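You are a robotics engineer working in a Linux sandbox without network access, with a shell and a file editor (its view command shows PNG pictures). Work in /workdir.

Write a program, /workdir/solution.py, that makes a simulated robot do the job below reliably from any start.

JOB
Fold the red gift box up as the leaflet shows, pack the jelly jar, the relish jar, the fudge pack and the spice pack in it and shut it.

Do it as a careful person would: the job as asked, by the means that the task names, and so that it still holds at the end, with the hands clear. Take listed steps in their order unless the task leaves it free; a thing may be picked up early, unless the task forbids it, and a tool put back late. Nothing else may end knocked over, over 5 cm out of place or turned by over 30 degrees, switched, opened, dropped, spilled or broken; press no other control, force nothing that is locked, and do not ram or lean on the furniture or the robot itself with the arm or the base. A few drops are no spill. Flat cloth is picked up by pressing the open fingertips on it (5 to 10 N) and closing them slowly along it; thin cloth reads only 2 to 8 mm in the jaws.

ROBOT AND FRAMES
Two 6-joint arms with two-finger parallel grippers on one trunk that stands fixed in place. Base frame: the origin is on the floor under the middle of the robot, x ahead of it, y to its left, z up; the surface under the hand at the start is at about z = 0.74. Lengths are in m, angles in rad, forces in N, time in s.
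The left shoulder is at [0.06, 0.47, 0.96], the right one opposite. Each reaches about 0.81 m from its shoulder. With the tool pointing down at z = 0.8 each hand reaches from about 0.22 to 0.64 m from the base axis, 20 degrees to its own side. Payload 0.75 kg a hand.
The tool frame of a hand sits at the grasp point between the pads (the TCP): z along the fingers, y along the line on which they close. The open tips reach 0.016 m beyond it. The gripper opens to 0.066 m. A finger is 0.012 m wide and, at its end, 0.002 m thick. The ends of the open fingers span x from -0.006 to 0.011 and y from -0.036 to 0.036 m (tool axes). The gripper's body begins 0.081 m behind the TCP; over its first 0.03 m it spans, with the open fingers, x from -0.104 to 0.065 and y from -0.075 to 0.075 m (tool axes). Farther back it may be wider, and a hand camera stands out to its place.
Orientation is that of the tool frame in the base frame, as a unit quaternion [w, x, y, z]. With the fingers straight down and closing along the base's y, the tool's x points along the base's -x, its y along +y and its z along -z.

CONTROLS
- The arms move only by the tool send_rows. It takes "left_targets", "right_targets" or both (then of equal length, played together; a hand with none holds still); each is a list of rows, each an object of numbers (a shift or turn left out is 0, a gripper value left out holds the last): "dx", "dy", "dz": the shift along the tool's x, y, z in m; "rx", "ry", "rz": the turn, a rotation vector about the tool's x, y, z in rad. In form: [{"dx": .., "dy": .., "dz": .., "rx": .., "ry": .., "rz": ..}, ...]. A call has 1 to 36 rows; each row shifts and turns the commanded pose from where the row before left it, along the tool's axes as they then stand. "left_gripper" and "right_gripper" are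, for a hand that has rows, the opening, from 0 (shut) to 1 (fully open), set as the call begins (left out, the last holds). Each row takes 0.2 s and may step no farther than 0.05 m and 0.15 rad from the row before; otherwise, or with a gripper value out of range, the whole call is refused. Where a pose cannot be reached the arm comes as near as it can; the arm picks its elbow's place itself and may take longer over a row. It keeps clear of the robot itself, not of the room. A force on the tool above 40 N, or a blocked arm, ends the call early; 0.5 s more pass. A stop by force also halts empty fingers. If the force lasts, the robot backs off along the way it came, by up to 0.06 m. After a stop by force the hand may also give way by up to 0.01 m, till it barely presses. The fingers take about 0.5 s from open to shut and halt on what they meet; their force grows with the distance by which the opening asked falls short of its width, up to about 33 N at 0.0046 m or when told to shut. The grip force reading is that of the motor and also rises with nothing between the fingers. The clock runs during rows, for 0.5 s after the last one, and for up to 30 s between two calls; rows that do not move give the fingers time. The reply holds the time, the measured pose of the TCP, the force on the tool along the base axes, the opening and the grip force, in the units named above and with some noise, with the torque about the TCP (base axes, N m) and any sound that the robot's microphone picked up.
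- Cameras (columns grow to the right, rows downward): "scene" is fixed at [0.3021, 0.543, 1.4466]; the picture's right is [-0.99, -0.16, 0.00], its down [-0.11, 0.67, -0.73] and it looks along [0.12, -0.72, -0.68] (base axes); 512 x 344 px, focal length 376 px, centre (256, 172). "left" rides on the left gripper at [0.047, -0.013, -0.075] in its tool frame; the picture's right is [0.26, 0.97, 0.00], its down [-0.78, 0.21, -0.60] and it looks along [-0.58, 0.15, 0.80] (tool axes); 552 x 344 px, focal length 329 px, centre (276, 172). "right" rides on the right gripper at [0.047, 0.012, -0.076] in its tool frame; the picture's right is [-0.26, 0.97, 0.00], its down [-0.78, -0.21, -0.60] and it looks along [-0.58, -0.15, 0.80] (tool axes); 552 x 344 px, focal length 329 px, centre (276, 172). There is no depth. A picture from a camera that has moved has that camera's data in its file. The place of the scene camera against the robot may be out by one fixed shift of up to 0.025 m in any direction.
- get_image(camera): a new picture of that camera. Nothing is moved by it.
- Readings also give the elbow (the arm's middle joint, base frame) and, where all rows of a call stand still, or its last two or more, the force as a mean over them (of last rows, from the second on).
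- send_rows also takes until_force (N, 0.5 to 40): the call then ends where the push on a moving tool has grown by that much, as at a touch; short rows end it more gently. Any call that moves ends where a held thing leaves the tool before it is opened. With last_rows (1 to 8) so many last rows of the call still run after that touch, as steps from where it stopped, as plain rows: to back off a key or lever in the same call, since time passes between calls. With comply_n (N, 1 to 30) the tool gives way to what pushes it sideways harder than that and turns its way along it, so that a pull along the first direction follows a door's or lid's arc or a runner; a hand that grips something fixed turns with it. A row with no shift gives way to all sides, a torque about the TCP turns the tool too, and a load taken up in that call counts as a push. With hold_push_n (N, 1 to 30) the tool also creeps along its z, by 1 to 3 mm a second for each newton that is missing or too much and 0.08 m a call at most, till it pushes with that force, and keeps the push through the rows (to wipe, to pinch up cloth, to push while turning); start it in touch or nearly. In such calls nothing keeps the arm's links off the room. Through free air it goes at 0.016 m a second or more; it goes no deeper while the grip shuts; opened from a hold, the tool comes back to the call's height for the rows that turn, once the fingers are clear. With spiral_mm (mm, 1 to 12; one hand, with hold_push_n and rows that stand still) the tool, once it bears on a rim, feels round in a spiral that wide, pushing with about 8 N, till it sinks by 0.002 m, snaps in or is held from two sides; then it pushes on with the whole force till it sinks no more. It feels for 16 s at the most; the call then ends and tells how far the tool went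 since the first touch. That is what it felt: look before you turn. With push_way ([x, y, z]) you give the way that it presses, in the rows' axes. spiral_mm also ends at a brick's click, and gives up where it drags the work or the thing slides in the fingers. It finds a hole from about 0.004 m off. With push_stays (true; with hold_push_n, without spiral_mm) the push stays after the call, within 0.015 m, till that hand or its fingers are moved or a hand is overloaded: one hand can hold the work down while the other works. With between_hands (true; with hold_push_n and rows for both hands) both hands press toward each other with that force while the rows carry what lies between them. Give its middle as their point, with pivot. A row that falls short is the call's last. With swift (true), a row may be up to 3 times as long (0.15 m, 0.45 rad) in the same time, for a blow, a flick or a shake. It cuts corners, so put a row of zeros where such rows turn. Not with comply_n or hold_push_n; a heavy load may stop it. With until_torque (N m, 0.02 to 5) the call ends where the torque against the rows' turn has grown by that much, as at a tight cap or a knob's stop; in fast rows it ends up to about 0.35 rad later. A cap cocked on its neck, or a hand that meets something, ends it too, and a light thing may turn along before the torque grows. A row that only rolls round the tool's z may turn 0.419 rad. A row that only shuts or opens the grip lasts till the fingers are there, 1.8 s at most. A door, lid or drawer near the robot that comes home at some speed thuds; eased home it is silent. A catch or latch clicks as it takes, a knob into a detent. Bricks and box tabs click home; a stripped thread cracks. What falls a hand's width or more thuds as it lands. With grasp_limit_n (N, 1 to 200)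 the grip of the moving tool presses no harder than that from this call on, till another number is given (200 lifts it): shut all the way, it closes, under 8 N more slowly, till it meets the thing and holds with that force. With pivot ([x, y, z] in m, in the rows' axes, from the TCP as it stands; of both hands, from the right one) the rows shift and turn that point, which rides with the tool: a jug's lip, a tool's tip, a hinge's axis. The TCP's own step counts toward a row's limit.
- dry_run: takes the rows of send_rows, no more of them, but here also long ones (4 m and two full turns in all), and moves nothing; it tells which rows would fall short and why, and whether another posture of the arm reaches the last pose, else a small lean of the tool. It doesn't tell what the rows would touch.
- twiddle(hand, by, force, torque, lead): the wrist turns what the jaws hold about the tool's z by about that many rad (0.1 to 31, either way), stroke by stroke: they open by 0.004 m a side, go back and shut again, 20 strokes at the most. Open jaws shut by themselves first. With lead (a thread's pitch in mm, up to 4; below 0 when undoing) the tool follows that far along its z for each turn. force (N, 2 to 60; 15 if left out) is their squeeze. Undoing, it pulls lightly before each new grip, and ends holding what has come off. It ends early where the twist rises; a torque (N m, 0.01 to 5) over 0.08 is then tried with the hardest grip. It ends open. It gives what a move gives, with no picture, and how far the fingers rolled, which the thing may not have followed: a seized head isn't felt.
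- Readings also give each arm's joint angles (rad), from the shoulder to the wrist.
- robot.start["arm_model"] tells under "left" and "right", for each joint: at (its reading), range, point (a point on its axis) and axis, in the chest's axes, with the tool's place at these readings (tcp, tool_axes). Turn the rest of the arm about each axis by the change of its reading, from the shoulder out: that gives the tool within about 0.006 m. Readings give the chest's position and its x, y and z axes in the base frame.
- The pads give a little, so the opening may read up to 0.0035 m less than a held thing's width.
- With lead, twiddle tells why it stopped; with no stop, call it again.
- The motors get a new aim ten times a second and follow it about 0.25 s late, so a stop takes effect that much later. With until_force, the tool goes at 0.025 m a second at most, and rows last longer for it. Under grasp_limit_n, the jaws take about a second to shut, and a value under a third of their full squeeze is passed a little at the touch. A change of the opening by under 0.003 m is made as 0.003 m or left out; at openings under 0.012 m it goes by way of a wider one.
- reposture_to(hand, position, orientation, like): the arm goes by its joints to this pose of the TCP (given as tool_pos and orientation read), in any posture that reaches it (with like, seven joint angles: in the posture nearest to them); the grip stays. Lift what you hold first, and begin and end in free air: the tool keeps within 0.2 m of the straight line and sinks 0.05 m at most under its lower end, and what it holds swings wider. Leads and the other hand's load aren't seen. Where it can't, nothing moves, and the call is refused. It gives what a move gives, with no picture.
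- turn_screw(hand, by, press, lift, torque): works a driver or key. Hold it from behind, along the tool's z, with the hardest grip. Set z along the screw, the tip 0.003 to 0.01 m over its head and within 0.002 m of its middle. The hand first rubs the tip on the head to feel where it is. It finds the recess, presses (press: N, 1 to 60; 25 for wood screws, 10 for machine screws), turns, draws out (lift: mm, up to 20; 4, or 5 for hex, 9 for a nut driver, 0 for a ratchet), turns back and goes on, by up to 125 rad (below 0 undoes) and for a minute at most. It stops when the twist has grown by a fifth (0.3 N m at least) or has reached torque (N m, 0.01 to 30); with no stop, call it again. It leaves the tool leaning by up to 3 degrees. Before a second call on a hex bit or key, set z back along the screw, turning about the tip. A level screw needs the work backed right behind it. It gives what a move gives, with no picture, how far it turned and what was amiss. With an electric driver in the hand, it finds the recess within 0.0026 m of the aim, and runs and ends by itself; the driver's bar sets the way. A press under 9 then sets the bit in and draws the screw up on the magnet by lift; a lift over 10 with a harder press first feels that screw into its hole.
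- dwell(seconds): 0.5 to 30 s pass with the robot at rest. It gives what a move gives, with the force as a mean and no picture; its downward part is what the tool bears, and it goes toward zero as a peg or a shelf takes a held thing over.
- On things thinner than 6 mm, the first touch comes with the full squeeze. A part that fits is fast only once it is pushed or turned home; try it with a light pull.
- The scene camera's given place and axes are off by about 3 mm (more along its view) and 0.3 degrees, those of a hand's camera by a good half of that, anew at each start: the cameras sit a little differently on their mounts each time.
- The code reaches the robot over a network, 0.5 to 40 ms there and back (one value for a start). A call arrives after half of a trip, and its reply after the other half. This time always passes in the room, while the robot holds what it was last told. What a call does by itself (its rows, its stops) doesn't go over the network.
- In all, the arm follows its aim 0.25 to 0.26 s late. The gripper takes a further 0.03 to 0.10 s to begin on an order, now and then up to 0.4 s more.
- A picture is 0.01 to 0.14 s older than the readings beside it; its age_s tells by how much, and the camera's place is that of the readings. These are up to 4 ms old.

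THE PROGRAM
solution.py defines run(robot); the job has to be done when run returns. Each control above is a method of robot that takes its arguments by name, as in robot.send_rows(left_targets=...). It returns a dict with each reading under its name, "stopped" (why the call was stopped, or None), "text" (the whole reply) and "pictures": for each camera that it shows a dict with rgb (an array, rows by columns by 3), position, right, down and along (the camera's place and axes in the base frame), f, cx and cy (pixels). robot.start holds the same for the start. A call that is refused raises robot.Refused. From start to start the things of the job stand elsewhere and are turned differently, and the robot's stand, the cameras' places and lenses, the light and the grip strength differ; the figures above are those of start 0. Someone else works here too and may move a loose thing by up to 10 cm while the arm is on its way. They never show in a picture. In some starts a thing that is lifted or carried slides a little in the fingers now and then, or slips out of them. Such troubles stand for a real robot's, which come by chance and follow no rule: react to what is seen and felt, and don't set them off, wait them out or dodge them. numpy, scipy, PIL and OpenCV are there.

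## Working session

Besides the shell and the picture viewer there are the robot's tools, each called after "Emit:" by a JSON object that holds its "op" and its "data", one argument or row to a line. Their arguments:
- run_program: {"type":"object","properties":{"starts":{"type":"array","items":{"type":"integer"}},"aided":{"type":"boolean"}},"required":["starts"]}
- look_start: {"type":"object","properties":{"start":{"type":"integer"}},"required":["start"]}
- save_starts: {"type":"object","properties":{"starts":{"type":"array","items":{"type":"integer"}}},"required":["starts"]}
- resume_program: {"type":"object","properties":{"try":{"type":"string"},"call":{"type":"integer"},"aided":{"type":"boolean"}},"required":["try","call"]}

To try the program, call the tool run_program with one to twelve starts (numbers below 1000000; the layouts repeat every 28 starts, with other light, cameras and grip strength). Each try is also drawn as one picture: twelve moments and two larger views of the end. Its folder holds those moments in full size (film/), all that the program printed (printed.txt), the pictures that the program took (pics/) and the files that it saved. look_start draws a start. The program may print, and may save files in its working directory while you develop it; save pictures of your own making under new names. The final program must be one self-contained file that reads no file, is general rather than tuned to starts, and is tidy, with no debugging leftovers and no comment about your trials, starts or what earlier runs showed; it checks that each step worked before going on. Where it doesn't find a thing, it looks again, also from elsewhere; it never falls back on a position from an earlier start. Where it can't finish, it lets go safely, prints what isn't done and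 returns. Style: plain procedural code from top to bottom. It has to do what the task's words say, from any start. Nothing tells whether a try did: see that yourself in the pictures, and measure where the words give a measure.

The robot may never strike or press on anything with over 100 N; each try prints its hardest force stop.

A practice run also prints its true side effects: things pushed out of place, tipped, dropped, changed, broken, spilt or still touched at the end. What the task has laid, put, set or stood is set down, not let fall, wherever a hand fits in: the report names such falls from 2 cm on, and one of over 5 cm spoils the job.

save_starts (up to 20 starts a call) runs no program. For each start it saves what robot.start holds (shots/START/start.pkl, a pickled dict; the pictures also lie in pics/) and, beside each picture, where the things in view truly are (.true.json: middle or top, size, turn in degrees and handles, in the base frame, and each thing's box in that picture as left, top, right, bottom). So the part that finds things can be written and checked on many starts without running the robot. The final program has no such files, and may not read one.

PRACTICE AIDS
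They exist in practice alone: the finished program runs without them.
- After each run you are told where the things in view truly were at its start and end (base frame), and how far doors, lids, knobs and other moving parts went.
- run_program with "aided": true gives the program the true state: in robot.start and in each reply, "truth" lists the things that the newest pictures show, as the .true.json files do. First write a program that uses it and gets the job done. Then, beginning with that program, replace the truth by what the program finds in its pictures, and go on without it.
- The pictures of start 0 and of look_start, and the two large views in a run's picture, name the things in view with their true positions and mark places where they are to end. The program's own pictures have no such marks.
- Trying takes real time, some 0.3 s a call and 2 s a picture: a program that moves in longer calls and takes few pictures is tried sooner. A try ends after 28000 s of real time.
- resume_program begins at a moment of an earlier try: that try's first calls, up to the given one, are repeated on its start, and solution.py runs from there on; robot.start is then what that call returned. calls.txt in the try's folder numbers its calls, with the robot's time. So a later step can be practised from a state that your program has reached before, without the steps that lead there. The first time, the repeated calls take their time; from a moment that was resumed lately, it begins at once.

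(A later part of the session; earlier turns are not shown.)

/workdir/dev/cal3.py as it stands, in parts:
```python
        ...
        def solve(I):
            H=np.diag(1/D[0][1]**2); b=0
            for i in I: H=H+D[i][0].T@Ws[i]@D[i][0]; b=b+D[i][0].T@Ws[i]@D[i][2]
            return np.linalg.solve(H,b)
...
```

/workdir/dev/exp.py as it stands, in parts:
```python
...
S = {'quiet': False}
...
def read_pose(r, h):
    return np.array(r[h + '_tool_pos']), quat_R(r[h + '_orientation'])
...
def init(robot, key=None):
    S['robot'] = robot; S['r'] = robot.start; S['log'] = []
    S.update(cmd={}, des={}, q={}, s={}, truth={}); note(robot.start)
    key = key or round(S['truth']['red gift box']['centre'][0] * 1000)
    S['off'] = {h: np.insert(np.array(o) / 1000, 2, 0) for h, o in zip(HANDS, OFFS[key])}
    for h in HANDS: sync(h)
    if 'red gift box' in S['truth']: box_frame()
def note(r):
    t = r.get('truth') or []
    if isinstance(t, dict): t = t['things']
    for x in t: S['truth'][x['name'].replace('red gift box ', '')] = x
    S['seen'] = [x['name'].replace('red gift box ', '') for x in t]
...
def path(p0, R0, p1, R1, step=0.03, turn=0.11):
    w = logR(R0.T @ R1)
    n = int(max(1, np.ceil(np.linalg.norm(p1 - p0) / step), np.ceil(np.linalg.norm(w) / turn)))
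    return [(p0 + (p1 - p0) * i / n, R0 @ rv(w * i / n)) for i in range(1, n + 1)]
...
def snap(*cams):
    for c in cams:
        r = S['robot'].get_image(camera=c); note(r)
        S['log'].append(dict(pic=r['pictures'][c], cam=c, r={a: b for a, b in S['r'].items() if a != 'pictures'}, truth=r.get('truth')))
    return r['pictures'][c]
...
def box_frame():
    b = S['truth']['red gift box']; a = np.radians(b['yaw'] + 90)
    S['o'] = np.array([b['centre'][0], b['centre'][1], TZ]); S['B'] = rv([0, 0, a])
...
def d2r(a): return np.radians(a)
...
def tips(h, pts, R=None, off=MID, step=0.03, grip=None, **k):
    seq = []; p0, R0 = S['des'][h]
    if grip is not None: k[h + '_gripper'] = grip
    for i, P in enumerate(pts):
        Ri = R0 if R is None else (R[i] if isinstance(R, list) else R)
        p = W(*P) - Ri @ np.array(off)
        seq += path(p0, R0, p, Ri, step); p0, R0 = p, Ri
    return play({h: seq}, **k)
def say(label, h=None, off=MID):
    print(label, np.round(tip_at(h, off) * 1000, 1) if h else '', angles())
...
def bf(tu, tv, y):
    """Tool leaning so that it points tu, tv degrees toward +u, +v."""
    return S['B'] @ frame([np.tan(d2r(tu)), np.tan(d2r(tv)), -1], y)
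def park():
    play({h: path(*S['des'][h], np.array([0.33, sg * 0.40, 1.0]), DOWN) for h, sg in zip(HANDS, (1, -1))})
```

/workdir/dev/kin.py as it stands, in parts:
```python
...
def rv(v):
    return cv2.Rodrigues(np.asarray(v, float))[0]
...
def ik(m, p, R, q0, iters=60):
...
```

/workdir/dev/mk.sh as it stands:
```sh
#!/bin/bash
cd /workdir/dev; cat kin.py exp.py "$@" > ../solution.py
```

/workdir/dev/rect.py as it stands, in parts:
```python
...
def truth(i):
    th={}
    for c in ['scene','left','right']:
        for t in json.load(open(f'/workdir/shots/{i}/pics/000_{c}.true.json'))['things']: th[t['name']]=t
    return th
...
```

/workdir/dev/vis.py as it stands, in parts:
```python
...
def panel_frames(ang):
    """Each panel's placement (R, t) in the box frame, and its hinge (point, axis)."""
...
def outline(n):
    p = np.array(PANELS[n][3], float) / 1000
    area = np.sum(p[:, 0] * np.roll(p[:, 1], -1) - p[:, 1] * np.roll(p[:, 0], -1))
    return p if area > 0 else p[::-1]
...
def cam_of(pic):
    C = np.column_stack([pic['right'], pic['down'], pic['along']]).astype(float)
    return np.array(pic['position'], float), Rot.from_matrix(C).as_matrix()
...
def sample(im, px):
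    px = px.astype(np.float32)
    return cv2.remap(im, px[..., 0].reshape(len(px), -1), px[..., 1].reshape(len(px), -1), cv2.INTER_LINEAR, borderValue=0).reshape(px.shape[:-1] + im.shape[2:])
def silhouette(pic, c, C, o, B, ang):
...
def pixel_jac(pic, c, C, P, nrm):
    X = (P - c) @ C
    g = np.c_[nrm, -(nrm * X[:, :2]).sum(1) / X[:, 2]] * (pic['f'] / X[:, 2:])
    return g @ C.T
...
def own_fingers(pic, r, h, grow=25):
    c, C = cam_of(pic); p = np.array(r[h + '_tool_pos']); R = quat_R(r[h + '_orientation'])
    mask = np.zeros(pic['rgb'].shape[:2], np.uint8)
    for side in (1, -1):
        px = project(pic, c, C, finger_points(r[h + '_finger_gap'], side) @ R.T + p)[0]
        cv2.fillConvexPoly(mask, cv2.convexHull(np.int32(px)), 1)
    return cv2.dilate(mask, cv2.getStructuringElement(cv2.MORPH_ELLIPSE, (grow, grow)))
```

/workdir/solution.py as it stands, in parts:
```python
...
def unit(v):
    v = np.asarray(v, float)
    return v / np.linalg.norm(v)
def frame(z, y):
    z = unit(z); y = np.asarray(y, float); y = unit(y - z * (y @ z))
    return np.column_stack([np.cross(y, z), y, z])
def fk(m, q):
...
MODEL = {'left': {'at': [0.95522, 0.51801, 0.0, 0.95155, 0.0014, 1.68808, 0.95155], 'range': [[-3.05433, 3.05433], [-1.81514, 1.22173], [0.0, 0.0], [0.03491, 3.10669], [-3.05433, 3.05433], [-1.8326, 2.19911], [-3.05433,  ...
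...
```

View /workdir/v/a.png

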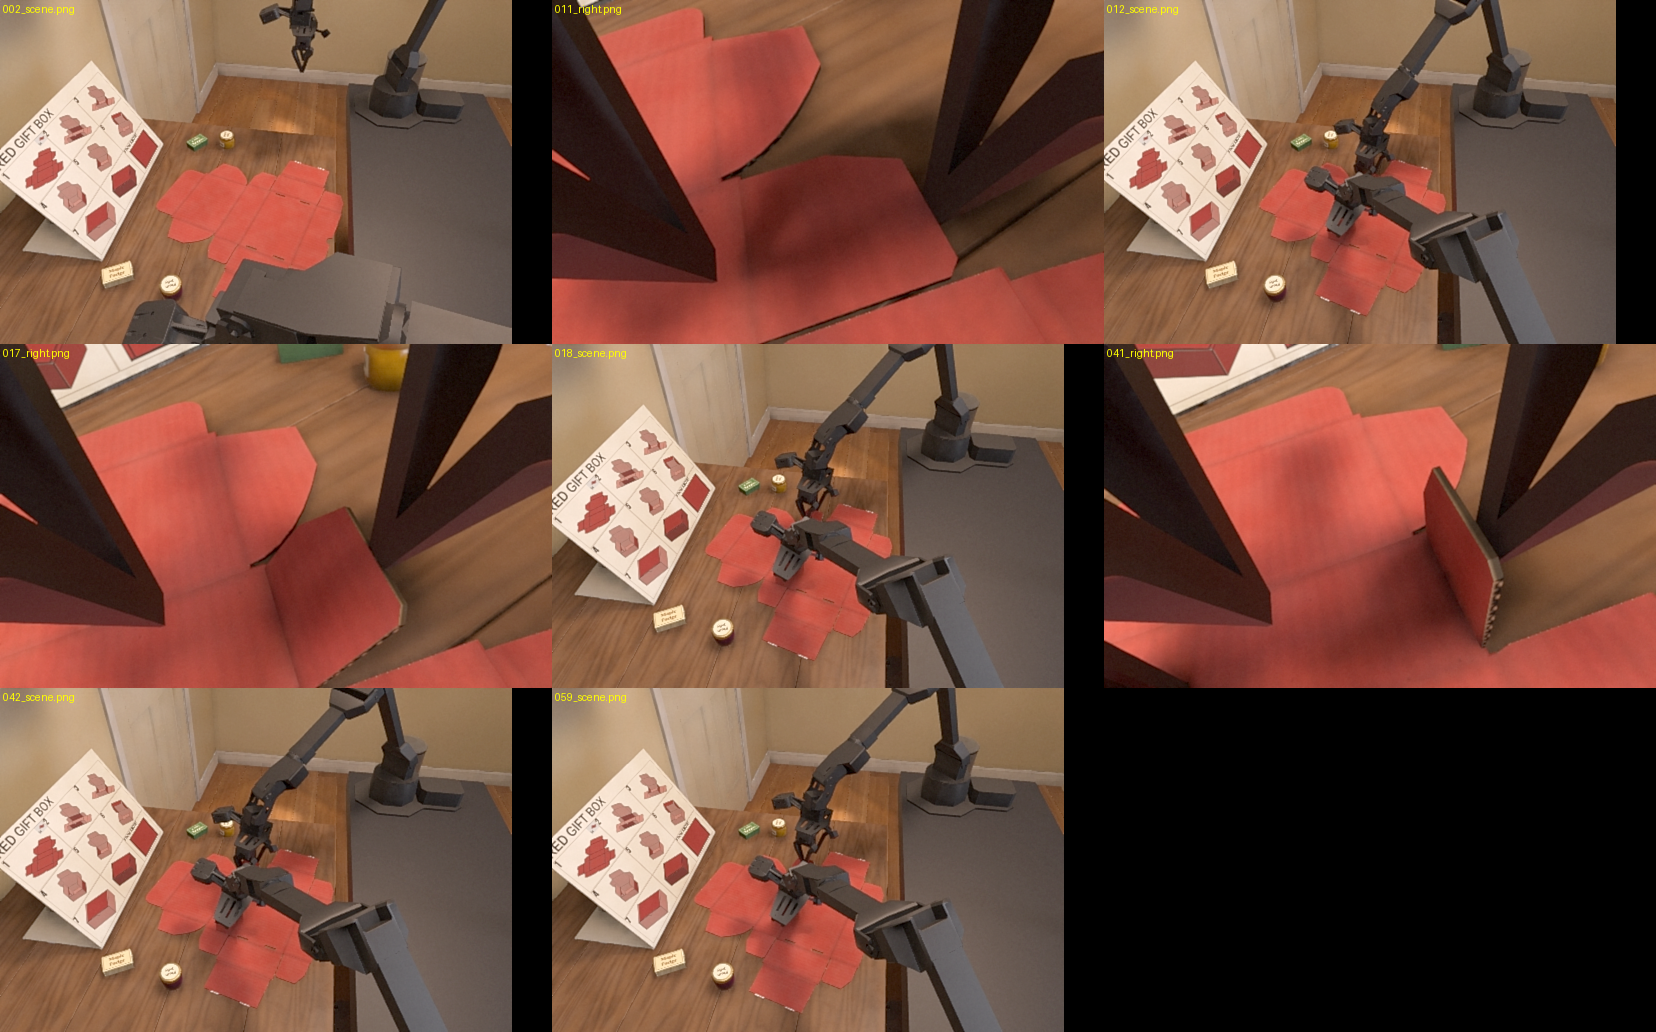

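```bash
cd /workdir; cat > dev/e8.py <<'EOF'
def run(robot):
    init(robot); S['quiet'] = True
    park(); snap('scene')
    RL = bf(12, -38, [0, 1, 0])
    tips('left', [(0.09, 0.085, 0.1), (0.09, 0.085, 0.015)], RL, grip=0)
    tips('left', [(0.09, 0.085, -0.003)], step=0.005); say('hold', 'left'); box_frame()
    R = bf(5, 12, [0, 1, 0]); off = (0.0038, -0.033, 0.016); u = 0.09; L = 0.0595
    arc = lambda a, r: (u, -0.095 - r * np.cos(d2r(a)), 0.0015 + r * np.sin(d2r(a)))
    tips('right', [(u, -0.162, 0.1), (u, -0.162, 0.01)], R, off); say('above', 'right', off)
    tips('right', [(u, -0.162, 0.001)], R, off, step=0.004); say('hover', 'right', off)
    tips('right', [(u, -0.1495, 0.001)], R, off, step=0.004); say('butt', 'right', off)
    tips('right', [arc(a, L - 0.005) for a in np.linspace(0, 70, 15)[1:]], R, off); say('arc', 'right', off)
    tips('right', [arc(70, L + 0.012)], R, off); say('release', 'right', off)
    for A, T in ((90, 0), (90, 0), (90, 20), (105, 0), (120, 0), (120, 0), (120, 20), (135, 0), (150, 0), (160, 0)):
        now = S['truth']['right back ear']['now']; lo = max(now - 20, 8); box_frame()
        tips('right', [arc(max(now, 50), L + 0.015), arc(lo, L + 0.015), arc(lo, L - 0.012)] + [arc(a, L - 0.012) for a in np.arange(A, lo, -5)[::-1]], R, off); say('push %d' % A, 'right', off)
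        if T: robot.dwell(seconds=T)
        if A == 150: snap('right', 'scene')
        tips('right', [arc(a, L - 0.012) for a in np.arange(A, lo, -10)] + [arc(lo, L + 0.015)], R, off); say('   back', 'right', off)
    S['r'] = robot.dwell(seconds=30); note(S['r']); say('   later')
    snap('scene')
EOF
dev/mk.sh e8.py
```

```text
(no output)
```

Emit:
{"op": "run_program", "data": {
  "starts": [0],
  "aided": true
}}

```text
start 0: the program ran to its end; ended at 160 s after 35 calls; force stops 0; side effects: gift box back is still touched; picture: runs/014_start0/film.png
truly, at the start (base frame, m): red gift box middle [0.337, -0.051, 0.741], turned -105.0 degrees; jelly jar middle [0.534, 0.168, 0.76], turned 33.0 degrees; red gift box inside top [0.341, -0.052, 0.743], turned -105.0 degrees; relish jar middle [0.53, -0.334, 0.76], turned 94.0 degrees; fudge pack middle [0.661, 0.149, 0.75], turned -149.0 degrees; spice pack middle [0.619, -0.318, 0.75], turned 56.0 degrees; red gift box left outer wall middle [0.37, 0.076, 0.741], turned to 0.0 degrees (shut 90.0, open 0.0); red gift box left wall top middle [0.379, 0.11, 0.741], turned to 0.0 degrees (shut 90.0, open 0.0); red gift box left front ear middle [0.276, 0.093, 0.741], turned to -0.0 degrees (shut 90.0, open 0.0); red gift box left inner wall middle [0.388, 0.145, 0.741], turned to 0.0 degrees (shut 90.0, open 0.0); red gift box right back ear middle [0.397, -0.195, 0.741], turned to 0.0 degrees (shut 90.0, open 0.0); red gift box right wall top middle [0.294, -0.212, 0.741], turned to 0.0 degrees (shut 90.0, open 0.0); red gift box right outer wall middle [0.304, -0.178, 0.741], turned to 0.0 degrees (shut 90.0, open 0.0); red gift box left back ear middle [0.46, 0.045, 0.741],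 turned to 0.0 degrees (shut 90.0, open 0.0); red gift box right inner wall middle [0.285, -0.246, 0.741], turned to 0.0 degrees (shut 90.0, open 0.0); red gift box front wall middle [0.244, -0.026, 0.741], turned to 0.0 degrees (shut 90.0, open 0.0)
truly, at the end (base frame, m): red gift box middle [0.344, -0.051, 0.742], turned -105.0 degrees; jelly jar middle [0.534, 0.168, 0.76], turned 33.0 degrees; red gift box inside top [0.348, -0.052, 0.743], turned -105.0 degrees; relish jar middle [0.53, -0.334, 0.76], turned 94.0 degrees; fudge pack middle [0.661, 0.149, 0.75], turned -149.0 degrees; spice pack middle [0.619, -0.318, 0.75], turned 56.0 degrees; red gift box left back ear middle [0.467, 0.044, 0.742], turned to 0.2 degrees (shut 90.0, open 0.0); red gift box right back ear middle [0.411, -0.168, 0.77], turned to 88.1 degrees (shut 90.0, open 0.0); red gift box back wall middle [0.437, -0.076, 0.741], turned to 0.0 degrees (shut 90.0, open 0.0); red gift box left outer wall middle [0.377, 0.075, 0.742], turned to 0.2 degrees (shut 90.0, open 0.0); red gift box left lid wing middle [0.558, 0.007, 0.742], turned to 0.2 degrees (shut 90.0, open 0.0); red gift box left wall top middle [0.386, 0.11, 0.742], turned to -0.0 degrees (shut 90.0, open 0.0); red gift box right outer wall middle [0.31, -0.178, 0.742], turned to -0.0 degrees (shut 90.0, open 0.0); red gift box right lid wing middle [0.501, -0.208, 0.742], turned to 0.0 degrees (shut 90.0, open 0.0); red gift box lid middle [0.529, -0.1, 0.741], turned to 0.0 degrees (shut 90.0, open 0.0); red gift box left inner wall middle [0.395, 0.144, 0.742], turned to -0.0 degrees (shut 90.0, open 0.0)
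truly, parts that move: red gift box left outer wall turns from 90 (shut) to 0 (open) degrees: 0 at the start, 0 to 0.3 on the way, 0.2 at the end; red gift box left wall top turns from 90 (shut) to 0 (open) degrees: 0 at the start, 0 to 0 on the way, -0 at the end; red gift box left front ear turns from 90 (shut) to 0 (open) degrees: -0 at the start, -0 to -0 on the way, 0 at the end; red gift box left inner wall turns from 90 (shut) to 0 (open) degrees: 0 at the start, 0 to 0 on the way, -0 at the end; red gift box right back ear turns from 90 (shut) to 0 (open) degrees: 0 at the start, 0 to 162.7 on the way, 88.1 at the end; red gift box right wall top turns from 90 (shut) to 0 (open) degrees: 0 at the start, 0 to 0 on the way, -0 at the end; red gift box right outer wall turns from 90 (shut) to 0 (open) degrees: 0 at the start, 0 to 0 on the way, -0 at the end; red gift box left back ear turns from 90 (shut) to 0 (open) degrees: 0 at the start, 0 to 0.3 on the way, 0.2 at the end
hold [89.5 80.4  1.6]  box [0.338, -0.052, 0.742] -105.0 t0
above [  88.1 -163.1   10.5]  box [0.338, -0.053, 0.742] -105.0 t0
hover [  87.8 -164.2   -0.3]  box [0.338, -0.053, 0.742] -105.0 t0
butt [  91.1 -156.3   -0.2]  box [0.339, -0.052, 0.742] -105.0 t0
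arc [  94.3 -118.6   54.5] rbe=65 box [0.343, -0.05, 0.742] -105.0 t0
release [  91.5 -121.3   64.4] rbe=29 box [0.343, -0.05, 0.742] -105.0 t0
push 90 [ 90.3 -99.5  46.8] rbe=88 box [0.343, -0.05, 0.742] -105.0 t0
   back [  92.5 -168.6   12.9] rbe=43 box [0.343, -0.05, 0.742] -105.0 t0
push 90 [ 90.8 -97.7  46.4] rbe=91 box [0.343, -0.05, 0.742] -105.0 t0
   back [  90.9 -164.2   26.6] rbe=46 box [0.343, -0.05, 0.742] -105.0 t0
push 90 [ 90.9 -98.3  46.5] rbe=90 box [0.343, -0.05, 0.742] -105.0 t0
   back [  91.2 -164.4   32.2] rbe=54 box [0.344, -0.051, 0.742] -105.0 t0
push 105 [ 89.8 -85.5  45.7] rbe=106 box [0.344, -0.051, 0.742] -105.0 t0
   back [  89.5 -156.8   43.1] rbe=57 box [0.344, -0.051, 0.742] -105.0 t0
push 120 [ 90.2 -75.5  41.4] rbe=119 box [0.344, -0.051, 0.742] -105.0 t0
   back [  90.9 -155.4   45.3] rbe=62 box [0.344, -0.051, 0.742] -105.0 t0
push 120 [ 90.4 -75.3  41.1] rbe=120 box [0.344, -0.051, 0.742] -105.0 t0
   back [  90.5 -150.9   50.1] rbe=65 box [0.344, -0.051, 0.742] -105.0 t0
push 120 [ 90.1 -74.3  40.8] rbe=121 box [0.344, -0.051, 0.742] -105.0 t0
   back [  88.9 -148.8   51.9] rbe=73 box [0.344, -0.051, 0.742] -105.0 t0
push 135 [ 89.9 -65.   34. ] rbe=136 box [0.344, -0.051, 0.742] -105.0 t0
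   back [  90.1 -141.4   55.7] rbe=76 box [0.344, -0.051, 0.742] -105.0 t0
push 150 [ 91.1 -56.1  25.7] rbe=151 box [0.344, -0.051, 0.742] -105.0 t0
   back [  90.4 -138.1   60.2] rbe=82 box [0.344, -0.051, 0.742] -105.0 t0
push 160 [ 89.8 -53.5  16.1] rbe=163 box [0.344, -0.051, 0.742] -105.0 t0
   back [  89.6 -132.1   65.9] rbe=88 box [0.344, -0.051, 0.742] -105.0 t0
   later  rbe=88 box [0.344, -0.051, 0.742] -105.0 t0
```

```bash
cd /workdir; head -5 runs/014_start0/calls.txt | cut -c1-200; tail -3 runs/014_start0/calls.txt | cut -c1-200; ls runs/014_start0; ls -la --time-style=full-iso runs/014_start0 solution.py | head; python3 - <<'EOF'
import pickle,json,glob
names=set()
for f in glob.glob('/workdir/shots/*/pics/*.true.json'):
    for t in json.load(open(f))['things']: names.add(t['name'])
print(sorted(names))
for t in json.load(open('/workdir/shots/14/pics/000_scene.true.json'))['things']:
    if 'tuck' in t['name'] or t['name'].endswith('lid') or 'goal' in t['name']: print(t)
print({k:v for k,v in json.load(open('/workdir/shots/14/pics/000_scene.true.json')).items() if k!='things'})
EOF
cat > dev/geo.py <<'EOF'
from scipy.spatial import ConvexHull
from PIL import Image
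def boxpts(x, y, z): return np.array([[a, b, c] for a in x for b in y for c in z], float)
def cyl(a, b, r, n=10):
    f = frame(b - a, [0.3, 0.5, 0.81]); t = np.arange(n) * 2 * np.pi / n
    ring = r * (np.outer(np.cos(t), f[:, 0]) + np.outer(np.sin(t), f[:, 1]))
    return np.vstack([a + ring, b + ring])
FING = np.array([[-1, 0, 16], [8.6, 0, 16], [-1, 1, 16], [8.6, 1, 16], [-17, 18, -24], [18, 18, -24], [-27, 6, -50], [23, 6, -44], [-27, 26, -50], [23, 25, -44],
                   [-30, 7, -60], [28, 7, -56], [-30, 27, -60], [28, 27, -56], [-30, 7, -75], [28, 7, -75], [-30, 27, -75], [28, 27, -75]]) / 1000
def hand_parts(h, p, R, gap, q=None):
    s = 1 if h == 'left' else -1
    L = {'f+': FING + [0, gap / 2, 0], 'f-': (FING + [0, gap / 2, 0]) * [1, -1, 1], 'rail': boxpts((-.03, .03), (-.078, .078), (-.075, -.11)),
         'cam': boxpts((.03, .066), (-s * .013 - .014, -s * .013 + .014), (-.074, -.103)), 'block': boxpts((-.11, -.03), (-.025, .025), (-.098, -.15)),
         'wrist': boxpts((-.032, .032), (-.036, .036), (-.11, -.22))}
    out = {k: v @ R.T + p for k, v in L.items()}
    if q is not None:
        pts = fk(MODEL[h], q)[2]; out['fore'] = cyl(pts[3], pts[5], 0.035); out['upper'] = cyl(pts[1], pts[3], 0.045)
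    return out
def panel_parts(o, B, ang):
    F = panel_frames(ang); out = {}
    for n in NAMES:
        p = outline(n); P = np.vstack([np.c_[p, np.full(len(p), z)] for z in (0, CARD)])
        out[n] = (P @ F[n][0].T + F[n][1]) @ B.T + o
    return out
def gjk(A, Bq, it=40):
    """distance between hulls (Frank-Wolfe style); 0 when they overlap"""
    from scipy.optimize import nnls
    D = (A[:, None] - Bq[None]).reshape(-1, 3)
    w, _ = nnls(np.vstack([D.T, np.full(len(D), 10.)]), np.r_[0, 0, 0, 10.], maxiter=2000)
    return np.linalg.norm(w @ D)
PLAT = boxpts((-0.2, 0.18), (-0.7, 0.7), (0.79, 0.833))
def clear(parts, others, below=0.012):
    out = []
    for a, A in parts.items():
        for b, Bq in others.items():
            if (A.min(0) - Bq.max(0)).max() > below or (Bq.min(0) - A.max(0)).max() > below: continue
            d = gjk(A, Bq)
            if d < below: out.append((a, b, round(d * 1000)))
    return out
def draw(groups, eye, at, size=(520, 400), f=700):
    C = frame(np.array(at) - eye, [0, 0, -1]); im = np.full((size[1], size[0], 3), 235, np.uint8); zb = np.full(im.shape[:2], 0.0)
    X, Y = np.meshgrid(np.arange(size[0]), np.arange(size[1]))
    for parts, col in groups:
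        for P in parts.values():
            H = ConvexHull(P, qhull_options='QJ'); Q = (P - eye) @ C; px = Q[:, :2] / Q[:, 2:] * f + np.array(size) / 2
            for s, e in zip(H.simplices, H.equations):
                if e[:3] @ eye + e[3] < 0 or Q[s, 2].min() < 0.02: continue
                A = np.c_[px[s], np.ones(3)]
                if abs(np.linalg.det(A)) < 1: continue
                k = np.linalg.solve(A, 1 / Q[s, 2]); m = np.zeros(im.shape[:2], np.uint8); cv2.fillConvexPoly(m, np.int32(px[s]), 1)
                iy, ix = np.nonzero(m); iz = np.minimum(k[0] * ix + k[1] * iy + k[2], (1 / Q[s, 2]).max()); v = iz > zb[iy, ix]
                zb[iy[v], ix[v]] = iz[v]; im[iy[v], ix[v]] = np.array(col) * (0.62 + 0.38 * (e[:3] @ unit([-0.4, -0.3, 0.85])))
    return im
EOF
```

```text
1 3.0 s send_rows
2 3.0 s get_image
3 7.1 s send_rows
4 8.5 s send_rows
5 11.4 s send_rows
33 129.7 s send_rows
34 160.2 s dwell
35 160.2 s get_image
calls.txt
film
film.png
pics
printed.txt
solution.py
-rw-r--r-- 1 agent agent 10407 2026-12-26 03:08:15.349146069 +0000 solution.py

runs/014_start0:
total 1360
drwxr-xr-x  4 agent agent    4096 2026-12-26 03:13:00.213397116 +0000 .
drwxr-xr-x 16 agent agent    4096 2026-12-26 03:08:40.933387639 +0000 ..
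-rw-r--r--  1 agent agent     687 1970-01-01 00:00:00.000000000 +0000 calls.txt
drwxr-xr-x  2 agent agent    4096 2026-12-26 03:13:00.205397115 +0000 film
-rw-r--r--  1 agent agent 1352667 1970-01-01 00:00:00.000000000 +0000 film.png
drwxr-xr-x  2 agent agent    4096 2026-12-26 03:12:37.716119631 +0000 pics
['fudge pack', 'jelly jar', 'red gift box', 'red gift box back wall', 'red gift box front wall', 'red gift box inside', 'red gift box left back ear', 'red gift box left front ear', 'red gift box left inner wall', 'red gift box left lid wing', 'red gift box left outer wall', 'red gift box left wall top', 'red gift box lid', 'red gift box right back ear', 'red gift box right front ear', 'red gift box right inner wall', 'red gift box right lid wing', 'red gift box right outer wall', 'red gift box right wall top', 'red gift box tuck flap', 'relish jar', 'spice pack']
{'time_s': 0.0}
```

```bash
cd /workdir; for d in runs/012* runs/013* runs/011*; do echo $d $(stat -c '%w | %y' $d | cut -c12-19,50-58) $(tail -1 $d/calls.txt) $(stat -c '%w' $d/pics| cut -c12-19); done; ls runs/014_start0/pics runs/013_start0/pics; ls -la --time-style=full-iso runs/012_start0/pics | head -8; ls -la --time-style=full-iso runs/012_start8/pics | head -8
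```

```text
runs/012_start0 02:46:3602:53:16. 181 241.3 s send_rows 02:46:37
runs/012_start26 02:46:3602:53:08. 181 237.3 s send_rows 02:46:36
runs/012_start8 02:46:3502:52:52. 181 226.0 s send_rows 02:46:35
runs/013_start0 03:03:4603:07:00. 45 93.7 s get_image 03:03:46
runs/011_start0 02:42:1902:45:15. 34 67.2 s get_image 02:42:20
runs/013_start0/pics:
000_left.json
000_left.png
000_right.json
000_right.png
000_scene.json
000_scene.png
002_scene.json
002_scene.png
011_right.json
011_right.png
012_scene.json
012_scene.png
017_right.json
017_right.png
018_scene.json
018_scene.png
041_right.json
041_right.png
042_scene.json
042_scene.png
059_scene.json
059_scene.png

runs/014_start0/pics:
000_left.json
000_left.png
000_right.json
000_right.png
000_scene.json
000_scene.png
002_scene.json
002_scene.png
042_right.json
042_right.png
043_scene.json
043_scene.png
050_scene.json
050_scene.png
total 11920
drwxr-xr-x 2 agent agent   4096 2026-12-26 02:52:55.792505909 +0000 .
drwxr-xr-x 4 agent agent   4096 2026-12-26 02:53:16.937353868 +0000 ..
-rw-r--r-- 1 agent agent    196 1970-01-01 00:00:00.000000000 +0000 000_left.json
-rw-r--r-- 1 agent agent 278556 1970-01-01 00:00:00.000000000 +0000 000_left.png
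-rw-r--r-- 1 agent agent    200 1970-01-01 00:00:00.000000000 +0000 000_right.json
-rw-r--r-- 1 agent agent 240617 1970-01-01 00:00:00.000000000 +0000 000_right.png
-rw-r--r-- 1 agent agent    198 1970-01-01 00:00:00.000000000 +0000 000_scene.json
total 11436
drwxr-xr-x 2 agent agent   4096 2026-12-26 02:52:25.863784353 +0000 .
drwxr-xr-x 4 agent agent   4096 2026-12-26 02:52:52.301352968 +0000 ..
-rw-r--r-- 1 agent agent    196 1970-01-01 00:00:00.000000000 +0000 000_left.json
-rw-r--r-- 1 agent agent 231288 1970-01-01 00:00:00.000000000 +0000 000_left.png
-rw-r--r-- 1 agent agent    201 1970-01-01 00:00:00.000000000 +0000 000_right.json
-rw-r--r-- 1 agent agent 260597 1970-01-01 00:00:00.000000000 +0000 000_right.png
-rw-r--r-- 1 agent agent    198 1970-01-01 00:00:00.000000000 +0000 000_scene.json
```

```bash
cd /workdir; cat > dev/design.py <<'EOF'
import sys; sys.path.insert(0,'/workdir/dev')
for f in ('kin','exp','model','vis','geo'): exec(open(f'/workdir/dev/{f}.py').read())
from rect import truth
s0=pickle.load(open('/workdir/shots/0/start.pkl','rb')); idx=[0,1,3,4,5,6]
h='right'; sg=-1; m=MODEL[h]; pic=s0['pictures'][h]; c0,C0=cam_of(pic); p0,R0=read_pose(s0,h); loc=R0.T@(c0-p0),R0.T@C0
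hide=own_fingers(pic,s0,h).astype(np.float32)
def tool(tu,tv,yaw):
    z=unit([np.tan(d2r(tu)),-sg*np.tan(d2r(tv)),-1]); return frame(z,rv([0,0,-sg*d2r(yaw)])@[0,1,0])
def solve(p,R):
    for r in (0.7,-0.8,2.2):
        q,e=ik(m,p,R,[0.7,0.4,0,1.2,0,1.4,r])
        if e<1e-4: return q
def info(p,R,q,o,B):
    t,R,pts,axs=fk(m,q); c=t+R@loc[0]; C=R@loc[1]
    J=np.zeros((6,15)); J[:,3:9]=np.hstack([np.cross(axs[idx],c-pts[idx]),axs[idx]]).T; J[:3,9:12]=R; J[3:,12:]=R
    P,px,n,K,mask=silhouette(pic,c,C,o,B,{})
    ok=(sample(hide,px)<0.1)&(P[:,0]>0.2) if len(px) else np.zeros(0,bool)
    P,n=P[ok],n[ok]
    if len(P)<20: return np.zeros((15,15)),0
    g=pixel_jac(pic,c,C,P,n); Jc=np.c_[-g,-np.cross(P-c,g)]; Hc=Jc.T@Jc/25
    Hc=np.linalg.inv(np.linalg.inv(Hc+np.eye(6))+np.diag([.0004]*3+[.001]*3)**2)
    Jb=np.zeros((6,3)); Jb[0,0]=Jb[1,1]=-1; Jb[:3,2]=-np.cross([0,0,1],c-o); Jb[5,2]=-1; J[:,:3]=Jb
    return J.T@Hc@J,len(P)
lays=[]
for st in (2,4,10,1,14,9):
    b=truth(st)['red gift box']; lays.append((np.array([*b['centre'][:2],.74]),rv([0,0,d2r(b['yaw']+90)])))
W0=np.diag(1/np.array([.004,.004,.01,.012,.008,.012,.04,.04,.04]+[.0012]*3+[.003]*3)**2)
work=[((.485,-.14,.74),tool(10,12,0)),((.3,-.19,.74),tool(0,35,90)),((.26,-.04,.74),tool(10,25,90)),((.39,-.235,.74),tool(10,12,0)),((.39,-.09,.76),tool(28,0,0)),((.44,-.08,.76),tool(28,28,40)),((.55,-.22,.76),tool(15,10,-30)),((.39,-.02,.76),tool(28,10,0)),((.45,-.11,.87),tool(10,70,0))]
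G=[]
for P,R in work:
    P=np.array(P); q=solve(P-0.016*R[:,2],R); t,R,pts,axs=fk(m,q); J=np.zeros((3,15)); J[:,3:9]=np.cross(axs[idx],P-pts[idx]).T; J[0,0]=J[1,1]=-1; J[:,2]=-np.cross([0,0,1],P-[.3,0,.74]); G.append(J)
G=np.vstack(G)
rng=np.random.default_rng(0); cand=[]
while len(cand)<500:
    v=(round(rng.uniform(.26,.48),2),round(rng.uniform(0.03,.28),2),round(rng.uniform(.86,1.04),2),5*round(rng.uniform(-5,6)),5*round(rng.uniform(-3,8)),10*round(rng.uniform(-6,15)))
    p=np.array([v[0],sg*v[1],v[2]]); R=tool(*v[3:]); q=solve(p,R)
    if q is None or q[1]>1.1 or q[3]<.35 or not .4<q[5]<2.05 or abs(q[4])>1.4 or abs(q[6])>2.6: continue
    A=np.vstack(list(hand_parts(h,p,R,.066).values()))
    if A[:,1].max()>0.02 or A[:,0].max()>0.58 or clear(hand_parts(h,p,R,.066),{'p':PLAT},0.03): continue
    I=[info(p,R,q,*l) for l in lays]
    if min(i[1] for i in I)<90: continue
    cand.append((v,[i[0] for i in I],[i[1] for i in I],q))
def cost(I): return np.mean([np.trace(G@np.linalg.inv(W0+sum(cand[i][1][k] for i in I))@G.T) for k in range(len(lays))])/len(work)
for n in (3,4,5,6):
    I=list(range(n))
    for it in range(3):
        for j in range(n): I[j]=min(range(len(cand)),key=lambda i:cost(I[:j]+[i]+I[j+1:]))
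    print(n,np.sqrt(cost(I))*1000)
    for i in I: print('   ',cand[i][0],cand[i][2],cand[i][3])
EOF
time python3 dev/design.py
```

```text
3 1.80159311225592
    (0.31, 0.15, 0.91, 25, -10, 80) [181, 168, 214, 282, 237, 214] [ 1.1281  0.2376  0.      1.852  -0.5299  1.0763 -0.0283]
    (0.32, 0.28, 0.86, -5, 30, 10) [136, 141, 98, 109, 200, 145] [ 0.3174  0.0907  0.      2.3074  0.7598  0.8066 -0.418 ]
    (0.44, 0.07, 0.87, 5, 25, -60) [100, 103, 104, 112, 114, 110] [0.7142 0.569  0.     1.4505 0.3805 0.8031 1.5882]
4 1.4768274916724613
    (0.35, 0.1, 0.87, 30, 15, 10) [104, 101, 129, 144, 160, 131] [ 1.0353  0.3009  0.      1.957  -0.6841  0.5002  1.3654]
    (0.32, 0.28, 0.86, -5, 30, 10) [136, 141, 98, 109, 200, 145] [ 0.3174  0.0907  0.      2.3074  0.7598  0.8066 -0.418 ]
    (0.48, 0.08, 0.89, 15, 0, 140) [170, 137, 130, 183, 123, 130] [ 0.8139  0.7223  0.      1.0592 -0.2054  1.1854 -1.5866]
    (0.27, 0.22, 0.93, 25, -10, 130) [149, 149, 156, 260, 217, 125] [ 1.148  -0.0301  0.      2.1354 -0.533   1.0712 -0.8992]
5 1.3264975522000264
    (0.27, 0.22, 0.93, 25, -10, 130) [149, 149, 156, 260, 217, 125] [ 1.148  -0.0301  0.      2.1354 -0.533   1.0712 -0.8992]
    (0.27, 0.26, 0.96, -25, 30, 10) [191, 270, 234, 287, 262, 165] [ 0.3908 -0.0519  0.      2.1166  0.6277  1.338   0.0815]
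    (0.35, 0.1, 0.87, 30, 15, 10) [104, 101, 129, 144, 160, 131] [ 1.0353  0.3009  0.      1.957  -0.6841  0.5002  1.3654]
    (0.41, 0.2, 0.91, 10, 35, -10) [135, 108, 106, 141, 166, 153] [0.4533 0.1794 0.     2.0042 0.7871 0.6851 0.0539]
    (0.48, 0.08, 0.89, 15, 0, 140) [170, 137, 130, 183, 123, 130] [ 0.8139  0.7223  0.      1.0592 -0.2054  1.1854 -1.5866]
6 1.2378070887720214
    (0.27, 0.22, 0.93, 25, -10, 130) [149, 149, 156, 260, 217, 125] [ 1.148  -0.0301  0.      2.1354 -0.533   1.0712 -0.8992]
    (0.32, 0.28, 0.86, -5, 30, 10) [136, 141, 98, 109, 200, 145] [ 0.3174  0.0907  0.      2.3074  0.7598  0.8066 -0.418 ]
    (0.46, 0.07, 0.91, 10, 25, -50) [174, 97, 127, 122, 117, 103] [0.7098 0.5298 0.     1.3807 0.2921 0.8399 1.4774]
    (0.4, 0.24, 0.87, -15, 35, 130) [131, 145, 186, 173, 137, 126] [ 0.299   0.3778  0.      1.8661  0.7432  1.0835 -2.3305]
    (0.34, 0.18, 0.96, -25, -15, 30) [137, 253, 146, 251, 225, 157] [0.7498 0.5165 0.     1.2403 0.1124 1.8662 0.2319]
    (0.46, 0.21, 0.9, 30, 5, 110) [184, 192, 191, 173, 197, 186] [ 0.6839  0.2611  0.      1.8799 -0.4814  0.5891 -0.9193]
real	0m23.478s
user	0m23.181s
sys	0m0.388s
```

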